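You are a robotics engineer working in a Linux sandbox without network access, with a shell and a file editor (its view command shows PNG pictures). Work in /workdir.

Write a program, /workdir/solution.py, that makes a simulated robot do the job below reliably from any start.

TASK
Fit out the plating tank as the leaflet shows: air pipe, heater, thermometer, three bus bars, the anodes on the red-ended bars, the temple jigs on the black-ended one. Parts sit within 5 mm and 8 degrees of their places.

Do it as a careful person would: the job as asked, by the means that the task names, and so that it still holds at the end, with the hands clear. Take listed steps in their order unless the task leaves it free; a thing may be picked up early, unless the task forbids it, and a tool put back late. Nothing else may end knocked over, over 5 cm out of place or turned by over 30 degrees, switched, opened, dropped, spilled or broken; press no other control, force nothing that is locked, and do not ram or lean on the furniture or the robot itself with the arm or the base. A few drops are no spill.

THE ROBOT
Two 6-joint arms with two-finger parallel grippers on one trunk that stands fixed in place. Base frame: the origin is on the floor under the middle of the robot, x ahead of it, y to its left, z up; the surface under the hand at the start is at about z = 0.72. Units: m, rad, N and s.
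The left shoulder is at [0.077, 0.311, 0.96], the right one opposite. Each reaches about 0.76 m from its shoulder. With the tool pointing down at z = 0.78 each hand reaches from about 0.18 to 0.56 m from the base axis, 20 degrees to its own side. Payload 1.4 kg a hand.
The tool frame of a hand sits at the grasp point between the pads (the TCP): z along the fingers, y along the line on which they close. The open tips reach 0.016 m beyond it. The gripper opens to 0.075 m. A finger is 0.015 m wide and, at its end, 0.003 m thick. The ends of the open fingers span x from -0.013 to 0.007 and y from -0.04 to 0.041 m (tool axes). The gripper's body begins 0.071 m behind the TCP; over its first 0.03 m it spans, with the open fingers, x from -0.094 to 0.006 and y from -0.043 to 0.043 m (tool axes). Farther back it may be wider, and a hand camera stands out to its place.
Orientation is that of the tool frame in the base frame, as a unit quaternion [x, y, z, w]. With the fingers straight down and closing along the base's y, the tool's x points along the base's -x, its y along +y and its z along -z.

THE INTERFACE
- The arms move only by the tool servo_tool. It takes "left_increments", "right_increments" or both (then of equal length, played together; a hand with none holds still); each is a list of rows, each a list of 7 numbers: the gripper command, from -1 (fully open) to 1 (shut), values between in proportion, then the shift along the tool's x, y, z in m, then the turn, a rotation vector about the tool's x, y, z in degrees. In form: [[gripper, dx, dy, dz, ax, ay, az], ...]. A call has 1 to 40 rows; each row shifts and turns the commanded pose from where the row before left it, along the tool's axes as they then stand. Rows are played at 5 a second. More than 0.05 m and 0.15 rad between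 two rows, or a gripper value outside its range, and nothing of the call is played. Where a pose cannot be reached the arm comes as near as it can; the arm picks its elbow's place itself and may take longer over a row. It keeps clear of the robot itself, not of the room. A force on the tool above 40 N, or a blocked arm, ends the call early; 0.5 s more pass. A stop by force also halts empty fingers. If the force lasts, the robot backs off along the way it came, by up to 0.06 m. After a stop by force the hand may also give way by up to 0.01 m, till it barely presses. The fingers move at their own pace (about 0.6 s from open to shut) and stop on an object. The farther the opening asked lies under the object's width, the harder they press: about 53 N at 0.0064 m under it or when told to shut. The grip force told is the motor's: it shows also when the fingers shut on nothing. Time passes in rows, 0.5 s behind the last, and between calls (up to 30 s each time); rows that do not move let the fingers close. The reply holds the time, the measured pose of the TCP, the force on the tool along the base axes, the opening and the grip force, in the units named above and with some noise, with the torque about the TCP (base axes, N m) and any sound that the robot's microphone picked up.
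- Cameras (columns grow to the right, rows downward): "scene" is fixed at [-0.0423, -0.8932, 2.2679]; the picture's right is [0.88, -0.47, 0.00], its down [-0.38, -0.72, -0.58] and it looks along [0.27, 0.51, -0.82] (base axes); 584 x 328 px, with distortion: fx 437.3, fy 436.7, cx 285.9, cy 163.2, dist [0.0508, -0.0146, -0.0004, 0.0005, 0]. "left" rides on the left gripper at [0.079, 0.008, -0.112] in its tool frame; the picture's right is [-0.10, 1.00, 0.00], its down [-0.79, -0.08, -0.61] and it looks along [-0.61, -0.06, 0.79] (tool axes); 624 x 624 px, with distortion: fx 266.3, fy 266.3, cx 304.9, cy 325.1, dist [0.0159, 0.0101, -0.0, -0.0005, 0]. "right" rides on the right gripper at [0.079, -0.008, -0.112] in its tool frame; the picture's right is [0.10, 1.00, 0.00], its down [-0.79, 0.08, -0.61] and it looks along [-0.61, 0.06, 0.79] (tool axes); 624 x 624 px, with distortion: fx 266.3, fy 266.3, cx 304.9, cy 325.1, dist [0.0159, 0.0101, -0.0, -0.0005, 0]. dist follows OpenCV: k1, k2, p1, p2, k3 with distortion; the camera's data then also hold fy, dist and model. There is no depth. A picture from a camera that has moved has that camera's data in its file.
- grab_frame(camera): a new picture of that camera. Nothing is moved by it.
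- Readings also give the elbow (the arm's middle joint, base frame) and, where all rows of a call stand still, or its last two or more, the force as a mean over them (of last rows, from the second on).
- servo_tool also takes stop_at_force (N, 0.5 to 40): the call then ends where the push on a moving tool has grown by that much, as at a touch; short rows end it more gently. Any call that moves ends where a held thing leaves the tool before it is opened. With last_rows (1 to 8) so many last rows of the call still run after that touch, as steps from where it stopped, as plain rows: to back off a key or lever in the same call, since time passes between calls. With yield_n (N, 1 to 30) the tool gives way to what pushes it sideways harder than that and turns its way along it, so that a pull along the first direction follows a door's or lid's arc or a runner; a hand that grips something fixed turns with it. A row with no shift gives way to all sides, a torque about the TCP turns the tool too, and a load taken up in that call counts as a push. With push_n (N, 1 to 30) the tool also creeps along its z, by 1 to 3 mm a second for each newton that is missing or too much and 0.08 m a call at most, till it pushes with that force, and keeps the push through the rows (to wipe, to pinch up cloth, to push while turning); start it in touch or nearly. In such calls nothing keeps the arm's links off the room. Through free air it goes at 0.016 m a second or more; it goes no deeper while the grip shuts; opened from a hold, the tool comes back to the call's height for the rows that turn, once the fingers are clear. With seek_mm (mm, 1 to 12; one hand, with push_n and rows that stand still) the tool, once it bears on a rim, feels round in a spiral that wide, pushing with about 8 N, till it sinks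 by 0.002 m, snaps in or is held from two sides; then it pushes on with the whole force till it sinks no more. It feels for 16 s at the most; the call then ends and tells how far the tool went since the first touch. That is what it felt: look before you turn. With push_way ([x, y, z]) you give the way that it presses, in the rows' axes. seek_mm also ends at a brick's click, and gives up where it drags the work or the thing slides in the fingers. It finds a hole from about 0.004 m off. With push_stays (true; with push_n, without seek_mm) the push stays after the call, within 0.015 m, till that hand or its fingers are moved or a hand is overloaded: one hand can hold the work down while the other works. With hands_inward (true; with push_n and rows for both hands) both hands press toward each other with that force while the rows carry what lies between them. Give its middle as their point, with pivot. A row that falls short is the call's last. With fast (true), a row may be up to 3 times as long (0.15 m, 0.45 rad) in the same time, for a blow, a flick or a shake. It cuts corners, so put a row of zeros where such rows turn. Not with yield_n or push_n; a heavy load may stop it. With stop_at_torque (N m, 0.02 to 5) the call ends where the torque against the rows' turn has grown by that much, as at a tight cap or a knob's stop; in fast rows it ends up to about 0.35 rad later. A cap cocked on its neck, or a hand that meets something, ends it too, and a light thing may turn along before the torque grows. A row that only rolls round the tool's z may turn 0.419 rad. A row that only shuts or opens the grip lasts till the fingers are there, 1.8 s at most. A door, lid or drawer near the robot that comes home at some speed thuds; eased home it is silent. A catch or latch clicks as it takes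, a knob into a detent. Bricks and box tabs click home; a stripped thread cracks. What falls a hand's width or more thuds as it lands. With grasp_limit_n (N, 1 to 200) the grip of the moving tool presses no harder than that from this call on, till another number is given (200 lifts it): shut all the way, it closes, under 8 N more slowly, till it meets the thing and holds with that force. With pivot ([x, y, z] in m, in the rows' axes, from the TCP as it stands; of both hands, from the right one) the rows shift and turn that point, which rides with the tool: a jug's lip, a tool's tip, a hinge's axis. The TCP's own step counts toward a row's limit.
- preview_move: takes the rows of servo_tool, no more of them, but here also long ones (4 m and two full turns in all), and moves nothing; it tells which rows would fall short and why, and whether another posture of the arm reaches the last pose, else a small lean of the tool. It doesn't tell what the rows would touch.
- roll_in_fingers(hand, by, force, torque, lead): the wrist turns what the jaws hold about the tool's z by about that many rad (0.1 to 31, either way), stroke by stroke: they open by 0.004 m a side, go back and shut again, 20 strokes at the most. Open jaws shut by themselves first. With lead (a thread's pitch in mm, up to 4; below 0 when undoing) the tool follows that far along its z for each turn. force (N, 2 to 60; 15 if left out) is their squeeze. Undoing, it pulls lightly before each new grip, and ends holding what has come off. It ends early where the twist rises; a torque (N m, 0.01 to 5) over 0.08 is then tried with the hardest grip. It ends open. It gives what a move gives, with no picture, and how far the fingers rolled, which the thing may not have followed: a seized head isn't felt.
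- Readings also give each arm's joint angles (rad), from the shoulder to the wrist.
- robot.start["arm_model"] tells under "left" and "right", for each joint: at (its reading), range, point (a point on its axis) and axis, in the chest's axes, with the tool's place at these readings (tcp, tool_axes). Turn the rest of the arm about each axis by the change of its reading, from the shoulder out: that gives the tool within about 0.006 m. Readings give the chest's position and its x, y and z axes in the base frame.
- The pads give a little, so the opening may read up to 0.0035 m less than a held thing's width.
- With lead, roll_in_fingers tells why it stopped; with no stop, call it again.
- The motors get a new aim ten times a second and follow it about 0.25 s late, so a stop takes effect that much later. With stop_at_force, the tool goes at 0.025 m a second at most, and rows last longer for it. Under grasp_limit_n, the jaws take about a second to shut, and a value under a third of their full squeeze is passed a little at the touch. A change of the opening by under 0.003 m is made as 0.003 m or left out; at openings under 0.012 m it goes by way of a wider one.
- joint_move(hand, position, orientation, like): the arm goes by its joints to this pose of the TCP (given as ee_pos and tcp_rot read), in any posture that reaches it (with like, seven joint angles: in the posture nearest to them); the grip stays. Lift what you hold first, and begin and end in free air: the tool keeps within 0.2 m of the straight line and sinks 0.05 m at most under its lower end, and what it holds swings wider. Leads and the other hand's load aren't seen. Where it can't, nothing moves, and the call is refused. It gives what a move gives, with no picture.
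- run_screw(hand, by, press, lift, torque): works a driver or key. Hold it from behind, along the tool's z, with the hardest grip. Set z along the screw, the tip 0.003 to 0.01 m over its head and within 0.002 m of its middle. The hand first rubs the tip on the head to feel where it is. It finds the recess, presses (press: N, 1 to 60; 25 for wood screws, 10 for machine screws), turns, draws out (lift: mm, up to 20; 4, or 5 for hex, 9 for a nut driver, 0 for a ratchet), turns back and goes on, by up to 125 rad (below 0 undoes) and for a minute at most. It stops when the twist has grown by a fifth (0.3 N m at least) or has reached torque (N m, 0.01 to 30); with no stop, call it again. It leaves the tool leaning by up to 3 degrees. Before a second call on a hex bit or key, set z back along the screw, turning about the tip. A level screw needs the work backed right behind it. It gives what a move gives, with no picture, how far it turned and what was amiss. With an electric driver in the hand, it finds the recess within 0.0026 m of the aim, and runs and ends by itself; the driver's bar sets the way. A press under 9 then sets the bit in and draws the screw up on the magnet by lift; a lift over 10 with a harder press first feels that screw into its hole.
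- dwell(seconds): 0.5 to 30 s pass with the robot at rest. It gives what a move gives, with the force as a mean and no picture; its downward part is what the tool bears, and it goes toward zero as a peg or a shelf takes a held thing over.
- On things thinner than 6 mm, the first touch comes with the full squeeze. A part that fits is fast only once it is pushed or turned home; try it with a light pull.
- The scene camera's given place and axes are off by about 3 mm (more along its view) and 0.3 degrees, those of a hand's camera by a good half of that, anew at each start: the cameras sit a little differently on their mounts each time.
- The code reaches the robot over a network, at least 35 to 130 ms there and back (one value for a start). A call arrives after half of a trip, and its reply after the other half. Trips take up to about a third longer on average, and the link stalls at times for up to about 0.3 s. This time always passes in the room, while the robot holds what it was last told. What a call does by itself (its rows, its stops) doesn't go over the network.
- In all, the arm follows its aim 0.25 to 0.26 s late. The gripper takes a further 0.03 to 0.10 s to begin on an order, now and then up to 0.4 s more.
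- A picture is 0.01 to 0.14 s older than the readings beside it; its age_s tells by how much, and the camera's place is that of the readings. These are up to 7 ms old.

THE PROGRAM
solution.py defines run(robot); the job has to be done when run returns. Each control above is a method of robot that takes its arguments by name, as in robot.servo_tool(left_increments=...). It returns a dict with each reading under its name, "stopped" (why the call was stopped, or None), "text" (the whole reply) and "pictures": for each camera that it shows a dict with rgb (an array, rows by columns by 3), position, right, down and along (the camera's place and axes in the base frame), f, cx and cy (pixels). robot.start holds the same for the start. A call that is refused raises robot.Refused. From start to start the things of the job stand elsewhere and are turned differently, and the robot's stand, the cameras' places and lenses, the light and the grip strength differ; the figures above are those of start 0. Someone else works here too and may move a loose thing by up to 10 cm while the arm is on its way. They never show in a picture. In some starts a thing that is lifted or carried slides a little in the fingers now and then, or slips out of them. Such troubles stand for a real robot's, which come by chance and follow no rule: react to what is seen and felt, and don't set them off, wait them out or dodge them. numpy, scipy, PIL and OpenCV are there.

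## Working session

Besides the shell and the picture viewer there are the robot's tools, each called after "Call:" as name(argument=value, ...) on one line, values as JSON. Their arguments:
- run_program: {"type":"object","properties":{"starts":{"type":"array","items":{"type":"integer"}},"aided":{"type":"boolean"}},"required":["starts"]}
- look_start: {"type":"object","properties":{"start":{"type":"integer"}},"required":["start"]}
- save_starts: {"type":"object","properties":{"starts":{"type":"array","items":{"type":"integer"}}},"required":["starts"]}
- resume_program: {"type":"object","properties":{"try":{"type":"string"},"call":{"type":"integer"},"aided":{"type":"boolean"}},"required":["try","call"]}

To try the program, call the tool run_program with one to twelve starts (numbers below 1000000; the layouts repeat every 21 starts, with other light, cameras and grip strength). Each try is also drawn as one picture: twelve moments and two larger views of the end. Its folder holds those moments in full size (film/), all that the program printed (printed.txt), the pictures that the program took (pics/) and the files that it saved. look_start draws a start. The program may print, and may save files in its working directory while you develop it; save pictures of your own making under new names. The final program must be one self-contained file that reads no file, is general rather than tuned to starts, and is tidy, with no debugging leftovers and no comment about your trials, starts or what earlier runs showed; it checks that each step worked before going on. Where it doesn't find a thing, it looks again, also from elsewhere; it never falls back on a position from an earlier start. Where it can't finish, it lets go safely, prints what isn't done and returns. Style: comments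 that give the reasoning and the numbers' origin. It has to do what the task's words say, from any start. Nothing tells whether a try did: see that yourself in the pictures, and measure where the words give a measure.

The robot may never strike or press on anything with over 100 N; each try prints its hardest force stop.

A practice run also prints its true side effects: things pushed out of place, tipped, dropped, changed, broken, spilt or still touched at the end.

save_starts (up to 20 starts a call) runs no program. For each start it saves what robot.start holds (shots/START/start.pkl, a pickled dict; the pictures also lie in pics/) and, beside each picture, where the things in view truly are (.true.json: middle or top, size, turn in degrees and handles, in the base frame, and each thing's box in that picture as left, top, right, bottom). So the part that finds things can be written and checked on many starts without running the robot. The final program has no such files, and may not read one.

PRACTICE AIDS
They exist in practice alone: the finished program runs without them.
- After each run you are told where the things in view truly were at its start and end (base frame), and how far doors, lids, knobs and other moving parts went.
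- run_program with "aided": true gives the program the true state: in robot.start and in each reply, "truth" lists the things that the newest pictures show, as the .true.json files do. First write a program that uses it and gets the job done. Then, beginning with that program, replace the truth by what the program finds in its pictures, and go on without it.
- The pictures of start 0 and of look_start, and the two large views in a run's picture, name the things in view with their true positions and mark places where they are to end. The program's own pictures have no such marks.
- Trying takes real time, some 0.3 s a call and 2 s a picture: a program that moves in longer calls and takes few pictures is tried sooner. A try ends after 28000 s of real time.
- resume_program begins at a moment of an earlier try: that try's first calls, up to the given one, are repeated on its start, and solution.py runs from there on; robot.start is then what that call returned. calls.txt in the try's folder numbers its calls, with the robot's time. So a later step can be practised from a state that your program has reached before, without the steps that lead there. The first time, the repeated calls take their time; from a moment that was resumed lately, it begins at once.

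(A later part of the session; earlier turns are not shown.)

Call:
run_program(starts=[0,1,3,5,6,7,9,11,13,15,18,20], aided=true)

```text
start 0: the program ran to its end; ended at 41 s after 49 calls; force stops 0; side effects: none; picture: runs/010_start0/film.png
truly, at the start (base frame, m): plating tank middle [0.54, -0.045, 0.779], turned -92.0 degrees; air pipe middle [0.418, -0.337, 0.797], turned -85.0 degrees; rod heater middle [0.391, 0.276, 0.799], turned -73.0 degrees; stem thermometer middle [0.406, 0.228, 0.795], turned -73.0 degrees; red-ended bus bar middle [0.362, -0.046, 0.74], turned -88.0 degrees; black-ended bus bar middle [0.332, -0.047, 0.74], turned -88.0 degrees; red-ended bus bar middle [0.392, -0.045, 0.74], turned -88.0 degrees; nickel anode middle [0.501, 0.244, 0.805], turned -89.0 degrees; nickel anode middle [0.502, 0.17, 0.805], turned -89.0 degrees; nickel anode middle [0.571, 0.245, 0.805], turned -89.0 degrees; nickel anode middle [0.572, 0.171, 0.805], turned -89.0 degrees; temple jig middle [0.54, -0.376, 0.805], turned -62.0 degrees; temple jig middle [0.602, -0.343, 0.805], turned -62.0 degrees; bar rest middle [0.362, -0.046, 0.729], turned -88.0 degrees; heater holder middle [0.399, 0.252, 0.772], turned -73.0 degrees; jig stand middle [0.571, -0.359, 0.78], turned -62.0 degrees
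truly, at the end (base frame, m): plating tank middle [0.54, -0.045, 0.779], turned -92.0 degrees; air pipe middle [0.418, -0.337, 0.797], turned -85.0 degrees; rod heater middle [0.391, 0.276, 0.799], turned -73.0 degrees; stem thermometer middle [0.406, 0.228, 0.795], turned -73.0 degrees; red-ended bus bar middle [0.362, -0.046, 0.74], turned -88.0 degrees; black-ended bus bar middle [0.332, -0.047, 0.74], turned -88.0 degrees; red-ended bus bar middle [0.392, -0.045, 0.74], turned -88.0 degrees; nickel anode middle [0.501, 0.244, 0.805], turned -89.0 degrees; nickel anode middle [0.502, 0.17, 0.805], turned -89.0 degrees; nickel anode middle [0.571, 0.245, 0.805], turned -89.0 degrees; nickel anode middle [0.572, 0.171, 0.805], turned -89.0 degrees; temple jig middle [0.54, -0.376, 0.805], turned -62.0 degrees; temple jig middle [0.602, -0.343, 0.805], turned -62.0 degrees; heater holder middle [0.399, 0.252, 0.772], turned -73.0 degrees; jig stand middle [0.571, -0.359, 0.78], turned -62.0 degrees; anode stand middle [0.536, 0.208, 0.78], turned -89.0 degrees

start 1: the program ran to its end; ended at 44 s after 49 calls; force stops 0; side effects: none; picture: runs/010_start1/film.png
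truly, at the start (base frame, m): plating tank middle [0.555, -0.078, 0.779], turned -79.0 degrees; air pipe middle [0.423, -0.434, 0.797], turned -98.0 degrees; rod heater middle [0.373, 0.205, 0.799], turned -67.0 degrees; stem thermometer middle [0.392, 0.159, 0.795], turned -67.0 degrees; red-ended bus bar middle [0.372, -0.085, 0.74], turned -94.0 degrees; black-ended bus bar middle [0.342, -0.083, 0.74], turned -94.0 degrees; red-ended bus bar middle [0.402, -0.088, 0.74], turned -94.0 degrees; nickel anode middle [0.499, 0.218, 0.805], turned -98.0 degrees; nickel anode middle [0.489, 0.145, 0.805], turned -98.0 degrees; nickel anode middle [0.569, 0.209, 0.805], turned -98.0 degrees; nickel anode middle [0.559, 0.136, 0.805], turned -98.0 degrees; temple jig middle [0.547, -0.343, 0.805], turned -96.0 degrees; temple jig middle [0.617, -0.35, 0.805], turned -96.0 degrees; bar rest middle [0.372, -0.085, 0.729], turned -94.0 degrees; heater holder middle [0.383, 0.182, 0.772], turned -67.0 degrees; anode stand middle [0.529, 0.177, 0.78], turned -98.0 degrees
truly, at the end (base frame, m): plating tank middle [0.555, -0.078, 0.779], turned -79.0 degrees; air pipe middle [0.423, -0.434, 0.797], turned -98.0 degrees; rod heater middle [0.373, 0.205, 0.799], turned -67.0 degrees; stem thermometer middle [0.392, 0.159, 0.795], turned -67.0 degrees; red-ended bus bar middle [0.372, -0.085, 0.74], turned -94.0 degrees; black-ended bus bar middle [0.342, -0.083, 0.74], turned -94.0 degrees; red-ended bus bar middle [0.402, -0.088, 0.74], turned -94.0 degrees; nickel anode middle [0.499, 0.218, 0.805], turned -98.0 degrees; nickel anode middle [0.489, 0.145, 0.805], turned -98.0 degrees; nickel anode middle [0.569, 0.209, 0.805], turned -98.0 degrees; nickel anode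 middle [0.559, 0.136, 0.805], turned -98.0 degrees; temple jig middle [0.547, -0.343, 0.805], turned -96.0 degrees; temple jig middle [0.617, -0.35, 0.805], turned -96.0 degrees; heater holder middle [0.383, 0.182, 0.772], turned -67.0 degrees; jig stand middle [0.582, -0.347, 0.78], turned -96.0 degrees; anode stand middle [0.529, 0.177, 0.78], turned -98.0 degrees

start 3: the program ran to its end; ended at 43 s after 49 calls; force stops 0; side effects: none; picture: runs/010_start3/film.png
truly, at the start (base frame, m): plating tank middle [0.543, -0.065, 0.779], turned -96.0 degrees; air pipe middle [0.363, -0.406, 0.797], turned -94.0 degrees; rod heater middle [0.397, 0.26, 0.799], turned -78.0 degrees; stem thermometer middle [0.408, 0.211, 0.795], turned -78.0 degrees; red-ended bus bar middle [0.383, -0.074, 0.74], turned -90.0 degrees; black-ended bus bar middle [0.353, -0.074, 0.74], turned -90.0 degrees; red-ended bus bar middle [0.413, -0.074, 0.74], turned -90.0 degrees; nickel anode middle [0.553, 0.256, 0.805], turned -126.0 degrees; nickel anode middle [0.509, 0.196, 0.805], turned -126.0 degrees; nickel anode middle [0.61, 0.215, 0.805], turned -126.0 degrees; nickel anode middle [0.566, 0.155, 0.805], turned -126.0 degrees; temple jig middle [0.485, -0.297, 0.805], turned -94.0 degrees; temple jig middle [0.555, -0.302, 0.805], turned -94.0 degrees; bar rest middle [0.383, -0.074, 0.729], turned -90.0 degrees; heater holder middle [0.402, 0.235, 0.772], turned -78.0 degrees; jig stand middle [0.521, -0.3, 0.78], turned -94.0 degrees
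truly, at the end (base frame, m): plating tank middle [0.543, -0.065, 0.779], turned -96.0 degrees; air pipe middle [0.363, -0.406, 0.797], turned -94.0 degrees; rod heater middle [0.397, 0.26, 0.799], turned -78.0 degrees; stem thermometer middle [0.408, 0.211, 0.795], turned -78.0 degrees; red-ended bus bar middle [0.383, -0.074, 0.74], turned -90.0 degrees; black-ended bus bar middle [0.353, -0.074, 0.74], turned -90.0 degrees; red-ended bus bar middle [0.413, -0.074, 0.74], turned -90.0 degrees; nickel anode middle [0.553, 0.256, 0.805], turned -126.0 degrees; nickel anode middle [0.509, 0.196, 0.805], turned -126.0 degrees; nickel anode middle [0.61, 0.215, 0.805], turned -126.0 degrees; nickel anode middle [0.566, 0.155, 0.805], turned -126.0 degrees; temple jig middle [0.485, -0.297, 0.805], turned -94.0 degrees; temple jig middle [0.555, -0.302, 0.805], turned -94.0 degrees; heater holder middle [0.402, 0.235, 0.772], turned -78.0 degrees; jig stand middle [0.521, -0.3, 0.78], turned -94.0 degrees; anode stand middle [0.559, 0.206, 0.78], turned -126.0 degrees

start 5: the program ran to its end; ended at 43 s after 49 calls; force stops 0; side effects: none; picture: runs/010_start5/film.png
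truly, at the start (base frame, m): plating tank middle [0.551, -0.099, 0.779], turned -95.0 degrees; air pipe middle [0.375, -0.407, 0.797], turned -93.0 degrees; rod heater middle [0.406, 0.205, 0.799], turned -120.0 degrees; stem thermometer middle [0.381, 0.161, 0.795], turned -120.0 degrees; red-ended bus bar middle [0.36, -0.088, 0.74], turned -91.0 degrees; black-ended bus bar middle [0.33, -0.088, 0.74], turned -91.0 degrees; red-ended bus bar middle [0.39, -0.088, 0.74], turned -91.0 degrees; nickel anode middle [0.55, 0.236, 0.805], turned -118.0 degrees; nickel anode middle [0.516, 0.171, 0.805], turned -118.0 degrees; nickel anode middle [0.613, 0.204, 0.805], turned -118.0 degrees; nickel anode middle [0.578, 0.138, 0.805], turned -118.0 degrees; temple jig middle [0.504, -0.365, 0.805], turned -86.0 degrees; temple jig middle [0.574, -0.36, 0.805], turned -86.0 degrees; bar rest middle [0.36, -0.088, 0.729], turned -91.0 degrees; heater holder middle [0.393, 0.183, 0.772], turned -120.0 degrees; jig stand middle [0.539, -0.363, 0.78], turned -86.0 degrees
truly, at the end (base frame, m): plating tank middle [0.551, -0.099, 0.779], turned -95.0 degrees; air pipe middle [0.375, -0.407, 0.797], turned -93.0 degrees; rod heater middle [0.406, 0.205, 0.799], turned -120.0 degrees; stem thermometer middle [0.381, 0.161, 0.795], turned -120.0 degrees; red-ended bus bar middle [0.36, -0.088, 0.74], turned -91.0 degrees; black-ended bus bar middle [0.33, -0.088, 0.74], turned -91.0 degrees; red-ended bus bar middle [0.39, -0.088, 0.74], turned -91.0 degrees; nickel anode middle [0.55, 0.236, 0.805], turned -118.0 degrees; nickel anode middle [0.516, 0.171, 0.805], turned -118.0 degrees; nickel anode middle [0.613, 0.204, 0.805], turned -118.0 degrees; nickel anode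 middle [0.578, 0.138, 0.805], turned -118.0 degrees; temple jig middle [0.504, -0.365, 0.805], turned -86.0 degrees; temple jig middle [0.574, -0.36, 0.805], turned -86.0 degrees; heater holder middle [0.393, 0.183, 0.772], turned -120.0 degrees; jig stand middle [0.539, -0.363, 0.78], turned -86.0 degrees

start 6: the program ran to its end; ended at 41 s after 49 calls; force stops 0; side effects: none; picture: runs/010_start6/film.png
truly, at the start (base frame, m): plating tank middle [0.567, -0.068, 0.779], turned -89.0 degrees; air pipe middle [0.387, -0.36, 0.797], turned -81.0 degrees; rod heater middle [0.388, 0.242, 0.799], turned -95.0 degrees; stem thermometer middle [0.383, 0.192, 0.795], turned -95.0 degrees; red-ended bus bar middle [0.38, -0.081, 0.74], turned -90.0 degrees; black-ended bus bar middle [0.35, -0.081, 0.74], turned -90.0 degrees; red-ended bus bar middle [0.41, -0.081, 0.74], turned -90.0 degrees; nickel anode middle [0.494, 0.262, 0.805], turned -83.0 degrees; nickel anode middle [0.503, 0.189, 0.805], turned -83.0 degrees; nickel anode middle [0.564, 0.271, 0.805], turned -83.0 degrees; nickel anode middle [0.573, 0.197, 0.805], turned -83.0 degrees; temple jig middle [0.546, -0.357, 0.805], turned -53.0 degrees; temple jig middle [0.602, -0.315, 0.805], turned -53.0 degrees; bar rest middle [0.38, -0.081, 0.729], turned -90.0 degrees; heater holder middle [0.386, 0.217, 0.772], turned -95.0 degrees; jig stand middle [0.574, -0.335, 0.78], turned -53.0 degrees
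truly, at the end (base frame, m): plating tank middle [0.567, -0.068, 0.779], turned -89.0 degrees; air pipe middle [0.387, -0.36, 0.797], turned -81.0 degrees; rod heater middle [0.388, 0.242, 0.799], turned -95.0 degrees; stem thermometer middle [0.383, 0.192, 0.795], turned -95.0 degrees; red-ended bus bar middle [0.38, -0.081, 0.74], turned -90.0 degrees; black-ended bus bar middle [0.35, -0.081, 0.74], turned -90.0 degrees; red-ended bus bar middle [0.41, -0.081, 0.74], turned -90.0 degrees; nickel anode middle [0.494, 0.262, 0.805], turned -83.0 degrees; nickel anode middle [0.503, 0.189, 0.805], turned -83.0 degrees; nickel anode middle [0.564, 0.271, 0.805], turned -83.0 degrees; nickel anode middle [0.573, 0.197, 0.805], turned -83.0 degrees; temple jig middle [0.546, -0.357, 0.805], turned -53.0 degrees; temple jig middle [0.602, -0.315, 0.805], turned -53.0 degrees; heater holder middle [0.386, 0.217, 0.772], turned -95.0 degrees; jig stand middle [0.574, -0.335, 0.78], turned -53.0 degrees; anode stand middle [0.533, 0.23, 0.78], turned -83.0 degrees

start 7: the program ran to its end; ended at 41 s after 49 calls; force stops 0; side effects: none; picture: runs/010_start7/film.png
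truly, at the start (base frame, m): plating tank middle [0.593, -0.086, 0.779], turned -90.0 degrees; air pipe middle [0.43, -0.398, 0.797], turned -91.0 degrees; rod heater middle [0.394, 0.23, 0.799], turned -104.0 degrees; stem thermometer middle [0.382, 0.181, 0.795], turned -104.0 degrees; red-ended bus bar middle [0.383, -0.06, 0.74], turned -101.0 degrees; black-ended bus bar middle [0.354, -0.054, 0.74], turned -101.0 degrees; red-ended bus bar middle [0.412, -0.066, 0.74], turned -101.0 degrees; nickel anode middle [0.503, 0.203, 0.805], turned -93.0 degrees; nickel anode middle [0.499, 0.129, 0.805], turned -93.0 degrees; nickel anode middle [0.573, 0.2, 0.805], turned -93.0 degrees; nickel anode middle [0.569, 0.126, 0.805], turned -93.0 degrees; temple jig middle [0.511, -0.319, 0.805], turned -89.0 degrees; temple jig middle [0.581, -0.317, 0.805], turned -89.0 degrees; bar rest middle [0.383, -0.06, 0.729], turned -101.0 degrees; heater holder middle [0.388, 0.206, 0.772], turned -104.0 degrees; jig stand middle [0.546, -0.318, 0.78], turned -89.0 degrees
truly, at the end (base frame, m): plating tank middle [0.593, -0.086, 0.779], turned -90.0 degrees; air pipe middle [0.43, -0.398, 0.797], turned -91.0 degrees; rod heater middle [0.394, 0.23, 0.799], turned -104.0 degrees; stem thermometer middle [0.382, 0.181, 0.795], turned -104.0 degrees; red-ended bus bar middle [0.383, -0.06, 0.74], turned -101.0 degrees; black-ended bus bar middle [0.354, -0.054, 0.74], turned -101.0 degrees; red-ended bus bar middle [0.412, -0.066, 0.74], turned -101.0 degrees; nickel anode middle [0.503, 0.203, 0.805], turned -93.0 degrees; nickel anode middle [0.499, 0.129, 0.805], turned -93.0 degrees; nickel anode middle [0.573, 0.2, 0.805], turned -93.0 degrees; nickel anode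 middle [0.569, 0.126, 0.805], turned -93.0 degrees; temple jig middle [0.511, -0.319, 0.805], turned -89.0 degrees; temple jig middle [0.581, -0.317, 0.805], turned -89.0 degrees; heater holder middle [0.388, 0.206, 0.772], turned -104.0 degrees; jig stand middle [0.546, -0.318, 0.78], turned -89.0 degrees; anode stand middle [0.536, 0.164, 0.78], turned -93.0 degrees

start 9: the program ran to its end; ended at 46 s after 49 calls; force stops 0; side effects: none; picture: runs/010_start9/film.png
truly, at the start (base frame, m): plating tank middle [0.569, -0.057, 0.779], turned -79.0 degrees; air pipe middle [0.456, -0.43, 0.797], turned -76.0 degrees; rod heater middle [0.364, 0.26, 0.799], turned -69.0 degrees; stem thermometer middle [0.381, 0.213, 0.795], turned -69.0 degrees; red-ended bus bar middle [0.374, -0.038, 0.74], turned -87.0 degrees; black-ended bus bar middle [0.344, -0.04, 0.74], turned -87.0 degrees; red-ended bus bar middle [0.404, -0.037, 0.74], turned -87.0 degrees; nickel anode middle [0.499, 0.264, 0.805], turned -74.0 degrees; nickel anode middle [0.519, 0.192, 0.805], turned -74.0 degrees; nickel anode middle [0.566, 0.283, 0.805], turned -74.0 degrees; nickel anode middle [0.586, 0.212, 0.805], turned -74.0 degrees; temple jig middle [0.574, -0.317, 0.805], turned -88.0 degrees; temple jig middle [0.644, -0.314, 0.805], turned -88.0 degrees; bar rest middle [0.374, -0.038, 0.729], turned -87.0 degrees; heater holder middle [0.372, 0.237, 0.772], turned -69.0 degrees; jig stand middle [0.609, -0.316, 0.78], turned -88.0 degrees
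truly, at the end (base frame, m): plating tank middle [0.569, -0.057, 0.779], turned -79.0 degrees; air pipe middle [0.456, -0.43, 0.797], turned -76.0 degrees; rod heater middle [0.364, 0.26, 0.799], turned -69.0 degrees; stem thermometer middle [0.381, 0.213, 0.795], turned -69.0 degrees; red-ended bus bar middle [0.374, -0.038, 0.74], turned -87.0 degrees; black-ended bus bar middle [0.344, -0.04, 0.74], turned -87.0 degrees; red-ended bus bar middle [0.404, -0.037, 0.74], turned -87.0 degrees; nickel anode middle [0.499, 0.264, 0.805], turned -74.0 degrees; nickel anode middle [0.519, 0.192, 0.805], turned -74.0 degrees; nickel anode middle [0.566, 0.283, 0.805], turned -74.0 degrees; nickel anode middle [0.586, 0.212, 0.805], turned -74.0 degrees; temple jig middle [0.574, -0.317, 0.805], turned -88.0 degrees; temple jig middle [0.644, -0.314, 0.805], turned -88.0 degrees; heater holder middle [0.372, 0.237, 0.772], turned -69.0 degrees; anode stand middle [0.542, 0.238, 0.78], turned -74.0 degrees; jig stand middle [0.609, -0.316, 0.78], turned -88.0 degrees

start 11: the program ran to its end; ended at 41 s after 49 calls; force stops 0; side effects: none; picture: runs/010_start11/film.png
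truly, at the start (base frame, m): plating tank middle [0.566, -0.08, 0.779], turned -87.0 degrees; air pipe middle [0.405, -0.338, 0.797], turned -114.0 degrees; rod heater middle [0.359, 0.208, 0.799], turned -89.0 degrees; stem thermometer middle [0.36, 0.158, 0.795], turned -89.0 degrees; red-ended bus bar middle [0.397, -0.052, 0.74], turned -82.0 degrees; black-ended bus bar middle [0.367, -0.056, 0.74], turned -82.0 degrees; red-ended bus bar middle [0.427, -0.048, 0.74], turned -82.0 degrees; nickel anode middle [0.502, 0.277, 0.805], turned -101.0 degrees; nickel anode middle [0.489, 0.204, 0.805], turned -101.0 degrees; nickel anode middle [0.571, 0.264, 0.805], turned -101.0 degrees; nickel anode middle [0.558, 0.191, 0.805], turned -101.0 degrees; temple jig middle [0.561, -0.359, 0.805], turned -77.0 degrees; temple jig middle [0.629, -0.343, 0.805], turned -77.0 degrees; bar rest middle [0.397, -0.052, 0.729], turned -82.0 degrees; heater holder middle [0.36, 0.183, 0.772], turned -89.0 degrees; jig stand middle [0.595, -0.351, 0.78], turned -77.0 degrees
truly, at the end (base frame, m): plating tank middle [0.566, -0.08, 0.779], turned -87.0 degrees; air pipe middle [0.405, -0.338, 0.797], turned -114.0 degrees; rod heater middle [0.359, 0.208, 0.799], turned -89.0 degrees; stem thermometer middle [0.36, 0.158, 0.795], turned -89.0 degrees; red-ended bus bar middle [0.397, -0.052, 0.74], turned -82.0 degrees; black-ended bus bar middle [0.367, -0.056, 0.74], turned -82.0 degrees; red-ended bus bar middle [0.427, -0.048, 0.74], turned -82.0 degrees; nickel anode middle [0.502, 0.277, 0.805], turned -101.0 degrees; nickel anode middle [0.489, 0.204, 0.805], turned -101.0 degrees; nickel anode middle [0.571, 0.264, 0.805], turned -101.0 degrees; nickel anode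 middle [0.558, 0.191, 0.805], turned -101.0 degrees; temple jig middle [0.561, -0.359, 0.805], turned -77.0 degrees; temple jig middle [0.629, -0.343, 0.805], turned -77.0 degrees; heater holder middle [0.36, 0.183, 0.772], turned -89.0 degrees; anode stand middle [0.53, 0.234, 0.78], turned -101.0 degrees; jig stand middle [0.595, -0.351, 0.78], turned -77.0 degrees

start 13: the program ran to its end; ended at 46 s after 49 calls; force stops 0; side effects: none; picture: runs/010_start13/film.png
truly, at the start (base frame, m): plating tank middle [0.539, -0.075, 0.779], turned -93.0 degrees; air pipe middle [0.386, -0.382, 0.797], turned -82.0 degrees; rod heater middle [0.349, 0.229, 0.799], turned -87.0 degrees; stem thermometer middle [0.352, 0.179, 0.795], turned -87.0 degrees; red-ended bus bar middle [0.373, -0.037, 0.74], turned -95.0 degrees; black-ended bus bar middle [0.343, -0.034, 0.74], turned -95.0 degrees; red-ended bus bar middle [0.403, -0.039, 0.74], turned -95.0 degrees; nickel anode middle [0.502, 0.25, 0.805], turned -68.0 degrees; nickel anode middle [0.529, 0.181, 0.805], turned -68.0 degrees; nickel anode middle [0.567, 0.276, 0.805], turned -68.0 degrees; nickel anode middle [0.594, 0.207, 0.805], turned -68.0 degrees; temple jig middle [0.504, -0.309, 0.805], turned -88.0 degrees; temple jig middle [0.574, -0.307, 0.805], turned -88.0 degrees; heater holder middle [0.351, 0.204, 0.772], turned -87.0 degrees; bar rest middle [0.373, -0.037, 0.729], turned -95.0 degrees; anode stand middle [0.548, 0.229, 0.78], turned -68.0 degrees
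truly, at the end (base frame, m): plating tank middle [0.539, -0.075, 0.779], turned -93.0 degrees; air pipe middle [0.386, -0.382, 0.797], turned -82.0 degrees; rod heater middle [0.349, 0.229, 0.799], turned -87.0 degrees; stem thermometer middle [0.352, 0.179, 0.795], turned -87.0 degrees; red-ended bus bar middle [0.373, -0.037, 0.74], turned -95.0 degrees; black-ended bus bar middle [0.343, -0.034, 0.74], turned -95.0 degrees; red-ended bus bar middle [0.403, -0.039, 0.74], turned -95.0 degrees; nickel anode middle [0.502, 0.25, 0.805], turned -68.0 degrees; nickel anode middle [0.567, 0.276, 0.805], turned -68.0 degrees; nickel anode middle [0.594, 0.207, 0.805], turned -68.0 degrees; temple jig middle [0.504, -0.309, 0.805], turned -88.0 degrees; temple jig middle [0.574, -0.307, 0.805], turned -88.0 degrees; heater holder middle [0.351, 0.204, 0.772], turned -87.0 degrees; jig stand middle [0.539, -0.308, 0.78], turned -88.0 degrees; anode stand middle [0.548, 0.229, 0.78], turned -68.0 degrees

start 15: the program ran to its end; ended at 44 s after 49 calls; force stops 0; side effects: none; picture: runs/010_start15/film.png
truly, at the start (base frame, m): plating tank middle [0.551, -0.09, 0.779], turned -99.0 degrees; air pipe middle [0.382, -0.385, 0.797], turned -82.0 degrees; rod heater middle [0.429, 0.209, 0.799], turned -93.0 degrees; stem thermometer middle [0.426, 0.159, 0.795], turned -93.0 degrees; red-ended bus bar middle [0.378, -0.064, 0.74], turned -93.0 degrees; black-ended bus bar middle [0.348, -0.062, 0.74], turned -93.0 degrees; red-ended bus bar middle [0.408, -0.066, 0.74], turned -93.0 degrees; nickel anode middle [0.529, 0.211, 0.805], turned -69.0 degrees; nickel anode middle [0.555, 0.141, 0.805], turned -69.0 degrees; nickel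 anode middle [0.595, 0.235, 0.805], turned -69.0 degrees; nickel anode middle [0.621, 0.166, 0.805], turned -69.0 degrees; temple jig middle [0.491, -0.346, 0.805], turned -82.0 degrees; temple jig middle [0.561, -0.337, 0.805], turned -82.0 degrees; bar rest middle [0.378, -0.064, 0.729], turned -93.0 degrees; jig stand middle [0.526, -0.341, 0.78], turned -82.0 degrees; heater holder middle [0.427, 0.184, 0.772], turned -93.0 degrees
truly, at the end (base frame, m): plating tank middle [0.551, -0.09, 0.779], turned -99.0 degrees; air pipe middle [0.382, -0.385, 0.797], turned -82.0 degrees; rod heater middle [0.429, 0.209, 0.799], turned -93.0 degrees; stem thermometer middle [0.426, 0.159, 0.795], turned -93.0 degrees; red-ended bus bar middle [0.378, -0.064, 0.74], turned -93.0 degrees; black-ended bus bar middle [0.348, -0.062, 0.74], turned -93.0 degrees; red-ended bus bar middle [0.408, -0.066, 0.74], turned -93.0 degrees; nickel anode middle [0.529, 0.211, 0.805], turned -69.0 degrees; nickel anode middle [0.555, 0.141, 0.805], turned -69.0 degrees; nickel anode middle [0.595, 0.235, 0.805], turned -69.0 degrees; nickel anode middle [0.621, 0.166, 0.805], turned -69.0 degrees; temple jig middle [0.491, -0.346, 0.805], turned -82.0 degrees; temple jig middle [0.561, -0.337, 0.805], turned -82.0 degrees; jig stand middle [0.526, -0.341, 0.78], turned -82.0 degrees; heater holder middle [0.427, 0.184, 0.772], turned -93.0 degrees

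start 18: the program ran to its end; ended at 45 s after 49 calls; force stops 0; side effects: none; picture: runs/010_start18/film.png
truly, at the start (base frame, m): plating tank middle [0.572, -0.093, 0.779], turned -88.0 degrees; air pipe middle [0.397, -0.337, 0.797], turned -82.0 degrees; rod heater middle [0.37, 0.254, 0.799], turned -59.0 degrees; stem thermometer middle [0.395, 0.211, 0.795], turned -59.0 degrees; red-ended bus bar middle [0.4, -0.044, 0.74], turned -94.0 degrees; black-ended bus bar middle [0.37, -0.042, 0.74], turned -94.0 degrees; red-ended bus bar middle [0.43, -0.046, 0.74], turned -94.0 degrees; nickel anode middle [0.553, 0.274, 0.805], turned -115.0 degrees; nickel anode middle [0.521, 0.207, 0.805], turned -115.0 degrees; nickel anode middle [0.616, 0.245, 0.805], turned -115.0 degrees; nickel anode middle [0.585, 0.178, 0.805], turned -115.0 degrees; temple jig middle [0.498, -0.366, 0.805], turned -101.0 degrees; temple jig middle [0.566, -0.379, 0.805], turned -101.0 degrees; bar rest middle [0.4, -0.044, 0.729], turned -94.0 degrees; heater holder middle [0.383, 0.233, 0.772], turned -59.0 degrees; jig stand middle [0.532, -0.373, 0.78], turned -101.0 degrees
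truly, at the end (base frame, m): plating tank middle [0.572, -0.093, 0.779], turned -88.0 degrees; air pipe middle [0.397, -0.337, 0.797], turned -82.0 degrees; rod heater middle [0.37, 0.254, 0.799], turned -59.0 degrees; stem thermometer middle [0.395, 0.211, 0.795], turned -59.0 degrees; red-ended bus bar middle [0.4, -0.044, 0.74], turned -94.0 degrees; black-ended bus bar middle [0.37, -0.042, 0.74], turned -94.0 degrees; red-ended bus bar middle [0.43, -0.046, 0.74], turned -94.0 degrees; nickel anode middle [0.553, 0.274, 0.805], turned -115.0 degrees; nickel anode middle [0.616, 0.245, 0.805], turned -115.0 degrees; temple jig middle [0.498, -0.366, 0.805], turned -101.0 degrees; temple jig middle [0.566, -0.379, 0.805], turned -101.0 degrees; heater holder middle [0.383, 0.233, 0.772], turned -59.0 degrees; jig stand middle [0.532, -0.373, 0.78], turned -101.0 degrees; anode stand middle [0.569, 0.226, 0.78], turned -115.0 degrees

start 20: the program ran to its end; ended at 44 s after 49 calls; force stops 0; side effects: none; picture: runs/010_start20/film.png
truly, at the start (base frame, m): plating tank middle [0.58, -0.07, 0.779], turned -83.0 degrees; air pipe middle [0.386, -0.354, 0.797], turned -86.0 degrees; rod heater middle [0.364, 0.23, 0.799], turned -81.0 degrees; stem thermometer middle [0.372, 0.181, 0.795], turned -81.0 degrees; red-ended bus bar middle [0.398, -0.048, 0.74], turned -95.0 degrees; black-ended bus bar middle [0.369, -0.045, 0.74], turned -95.0 degrees; red-ended bus bar middle [0.428, -0.05, 0.74], turned -95.0 degrees; nickel anode middle [0.522, 0.216, 0.805], turned -74.0 degrees; nickel anode middle [0.543, 0.145, 0.805], turned -74.0 degrees; nickel anode middle [0.589, 0.236, 0.805], turned -74.0 degrees; nickel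 anode middle [0.61, 0.165, 0.805], turned -74.0 degrees; temple jig middle [0.501, -0.362, 0.805], turned -83.0 degrees; temple jig middle [0.57, -0.353, 0.805], turned -83.0 degrees; bar rest middle [0.398, -0.048, 0.729], turned -95.0 degrees; heater holder middle [0.368, 0.205, 0.772], turned -81.0 degrees; jig stand middle [0.536, -0.358, 0.78], turned -83.0 degrees
truly, at the end (base frame, m): plating tank middle [0.58, -0.07, 0.779], turned -83.0 degrees; air pipe middle [0.386, -0.354, 0.797], turned -86.0 degrees; rod heater middle [0.364, 0.23, 0.799], turned -81.0 degrees; stem thermometer middle [0.372, 0.181, 0.795], turned -81.0 degrees; red-ended bus bar middle [0.398, -0.048, 0.74], turned -95.0 degrees; black-ended bus bar middle [0.369, -0.045, 0.74], turned -95.0 degrees; red-ended bus bar middle [0.428, -0.05, 0.74], turned -95.0 degrees; nickel anode middle [0.522, 0.216, 0.805], turned -74.0 degrees; nickel anode middle [0.543, 0.145, 0.805], turned -74.0 degrees; nickel anode middle [0.589, 0.236, 0.805], turned -74.0 degrees; nickel anode middle [0.61, 0.165, 0.805], turned -74.0 degrees; temple jig middle [0.501, -0.362, 0.805], turned -83.0 degrees; temple jig middle [0.57, -0.353, 0.805], turned -83.0 degrees; heater holder middle [0.368, 0.205, 0.772], turned -81.0 degrees; jig stand middle [0.536, -0.358, 0.78], turned -83.0 degrees
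```

```bash
cd /workdir; ls runs; du -sh runs; df -h /workdir | tail -1
```

```text
003_start16
004_start16
005_start16
006_start16
007_start16
007_start7
007_start9
008_start7
008_start9
009_start0
010_start0
010_start1
010_start11
010_start13
010_start15
010_start18
010_start20
010_start3
010_start5
010_start6
010_start7
010_start9
416M	runs
/dev/vda        252G  2.0G   80G   3% /
```

```bash
cd /workdir && ls && wc -l src/* dev/*
```

```text
dev
m
pics
runs
shots
solution.py
src
start0
v
   218 src/10_geometry.py
   116 src/20_models.py
   212 src/30_vision.py
    78 src/40_linkage.py
   139 src/50_belief.py
   109 src/55_arm.py
   143 src/60_scene.py
    70 dev/ba.py
     7 dev/build.sh
    39 dev/explore1.py
    72 dev/explore2.py
    37 dev/explore3.py
    43 dev/kin.py
    17 dev/layouts.py
  1027 dev/lib.py
     7 dev/listing.py
    13 dev/listing2.py
    69 dev/models.py
    15 dev/rec.py
    13 dev/t1.py
    11 dev/t10.py
    21 dev/t11.py
    23 dev/t12.py
    34 dev/t13.py
     6 dev/t14.py
     7 dev/t15.py
    15 dev/t2.py
    14 dev/t3.py
    32 dev/t4.py
     7 dev/t5.py
    20 dev/t6.py
    39 dev/t7.py
    15 dev/t8.py
    33 dev/t9.py
    17 dev/viz.py
    20 dev/x_joint.py
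    45 dev/x_joint2.py
    10 dev/x_survey.py
    15 dev/zoom.py
  2828 total
```

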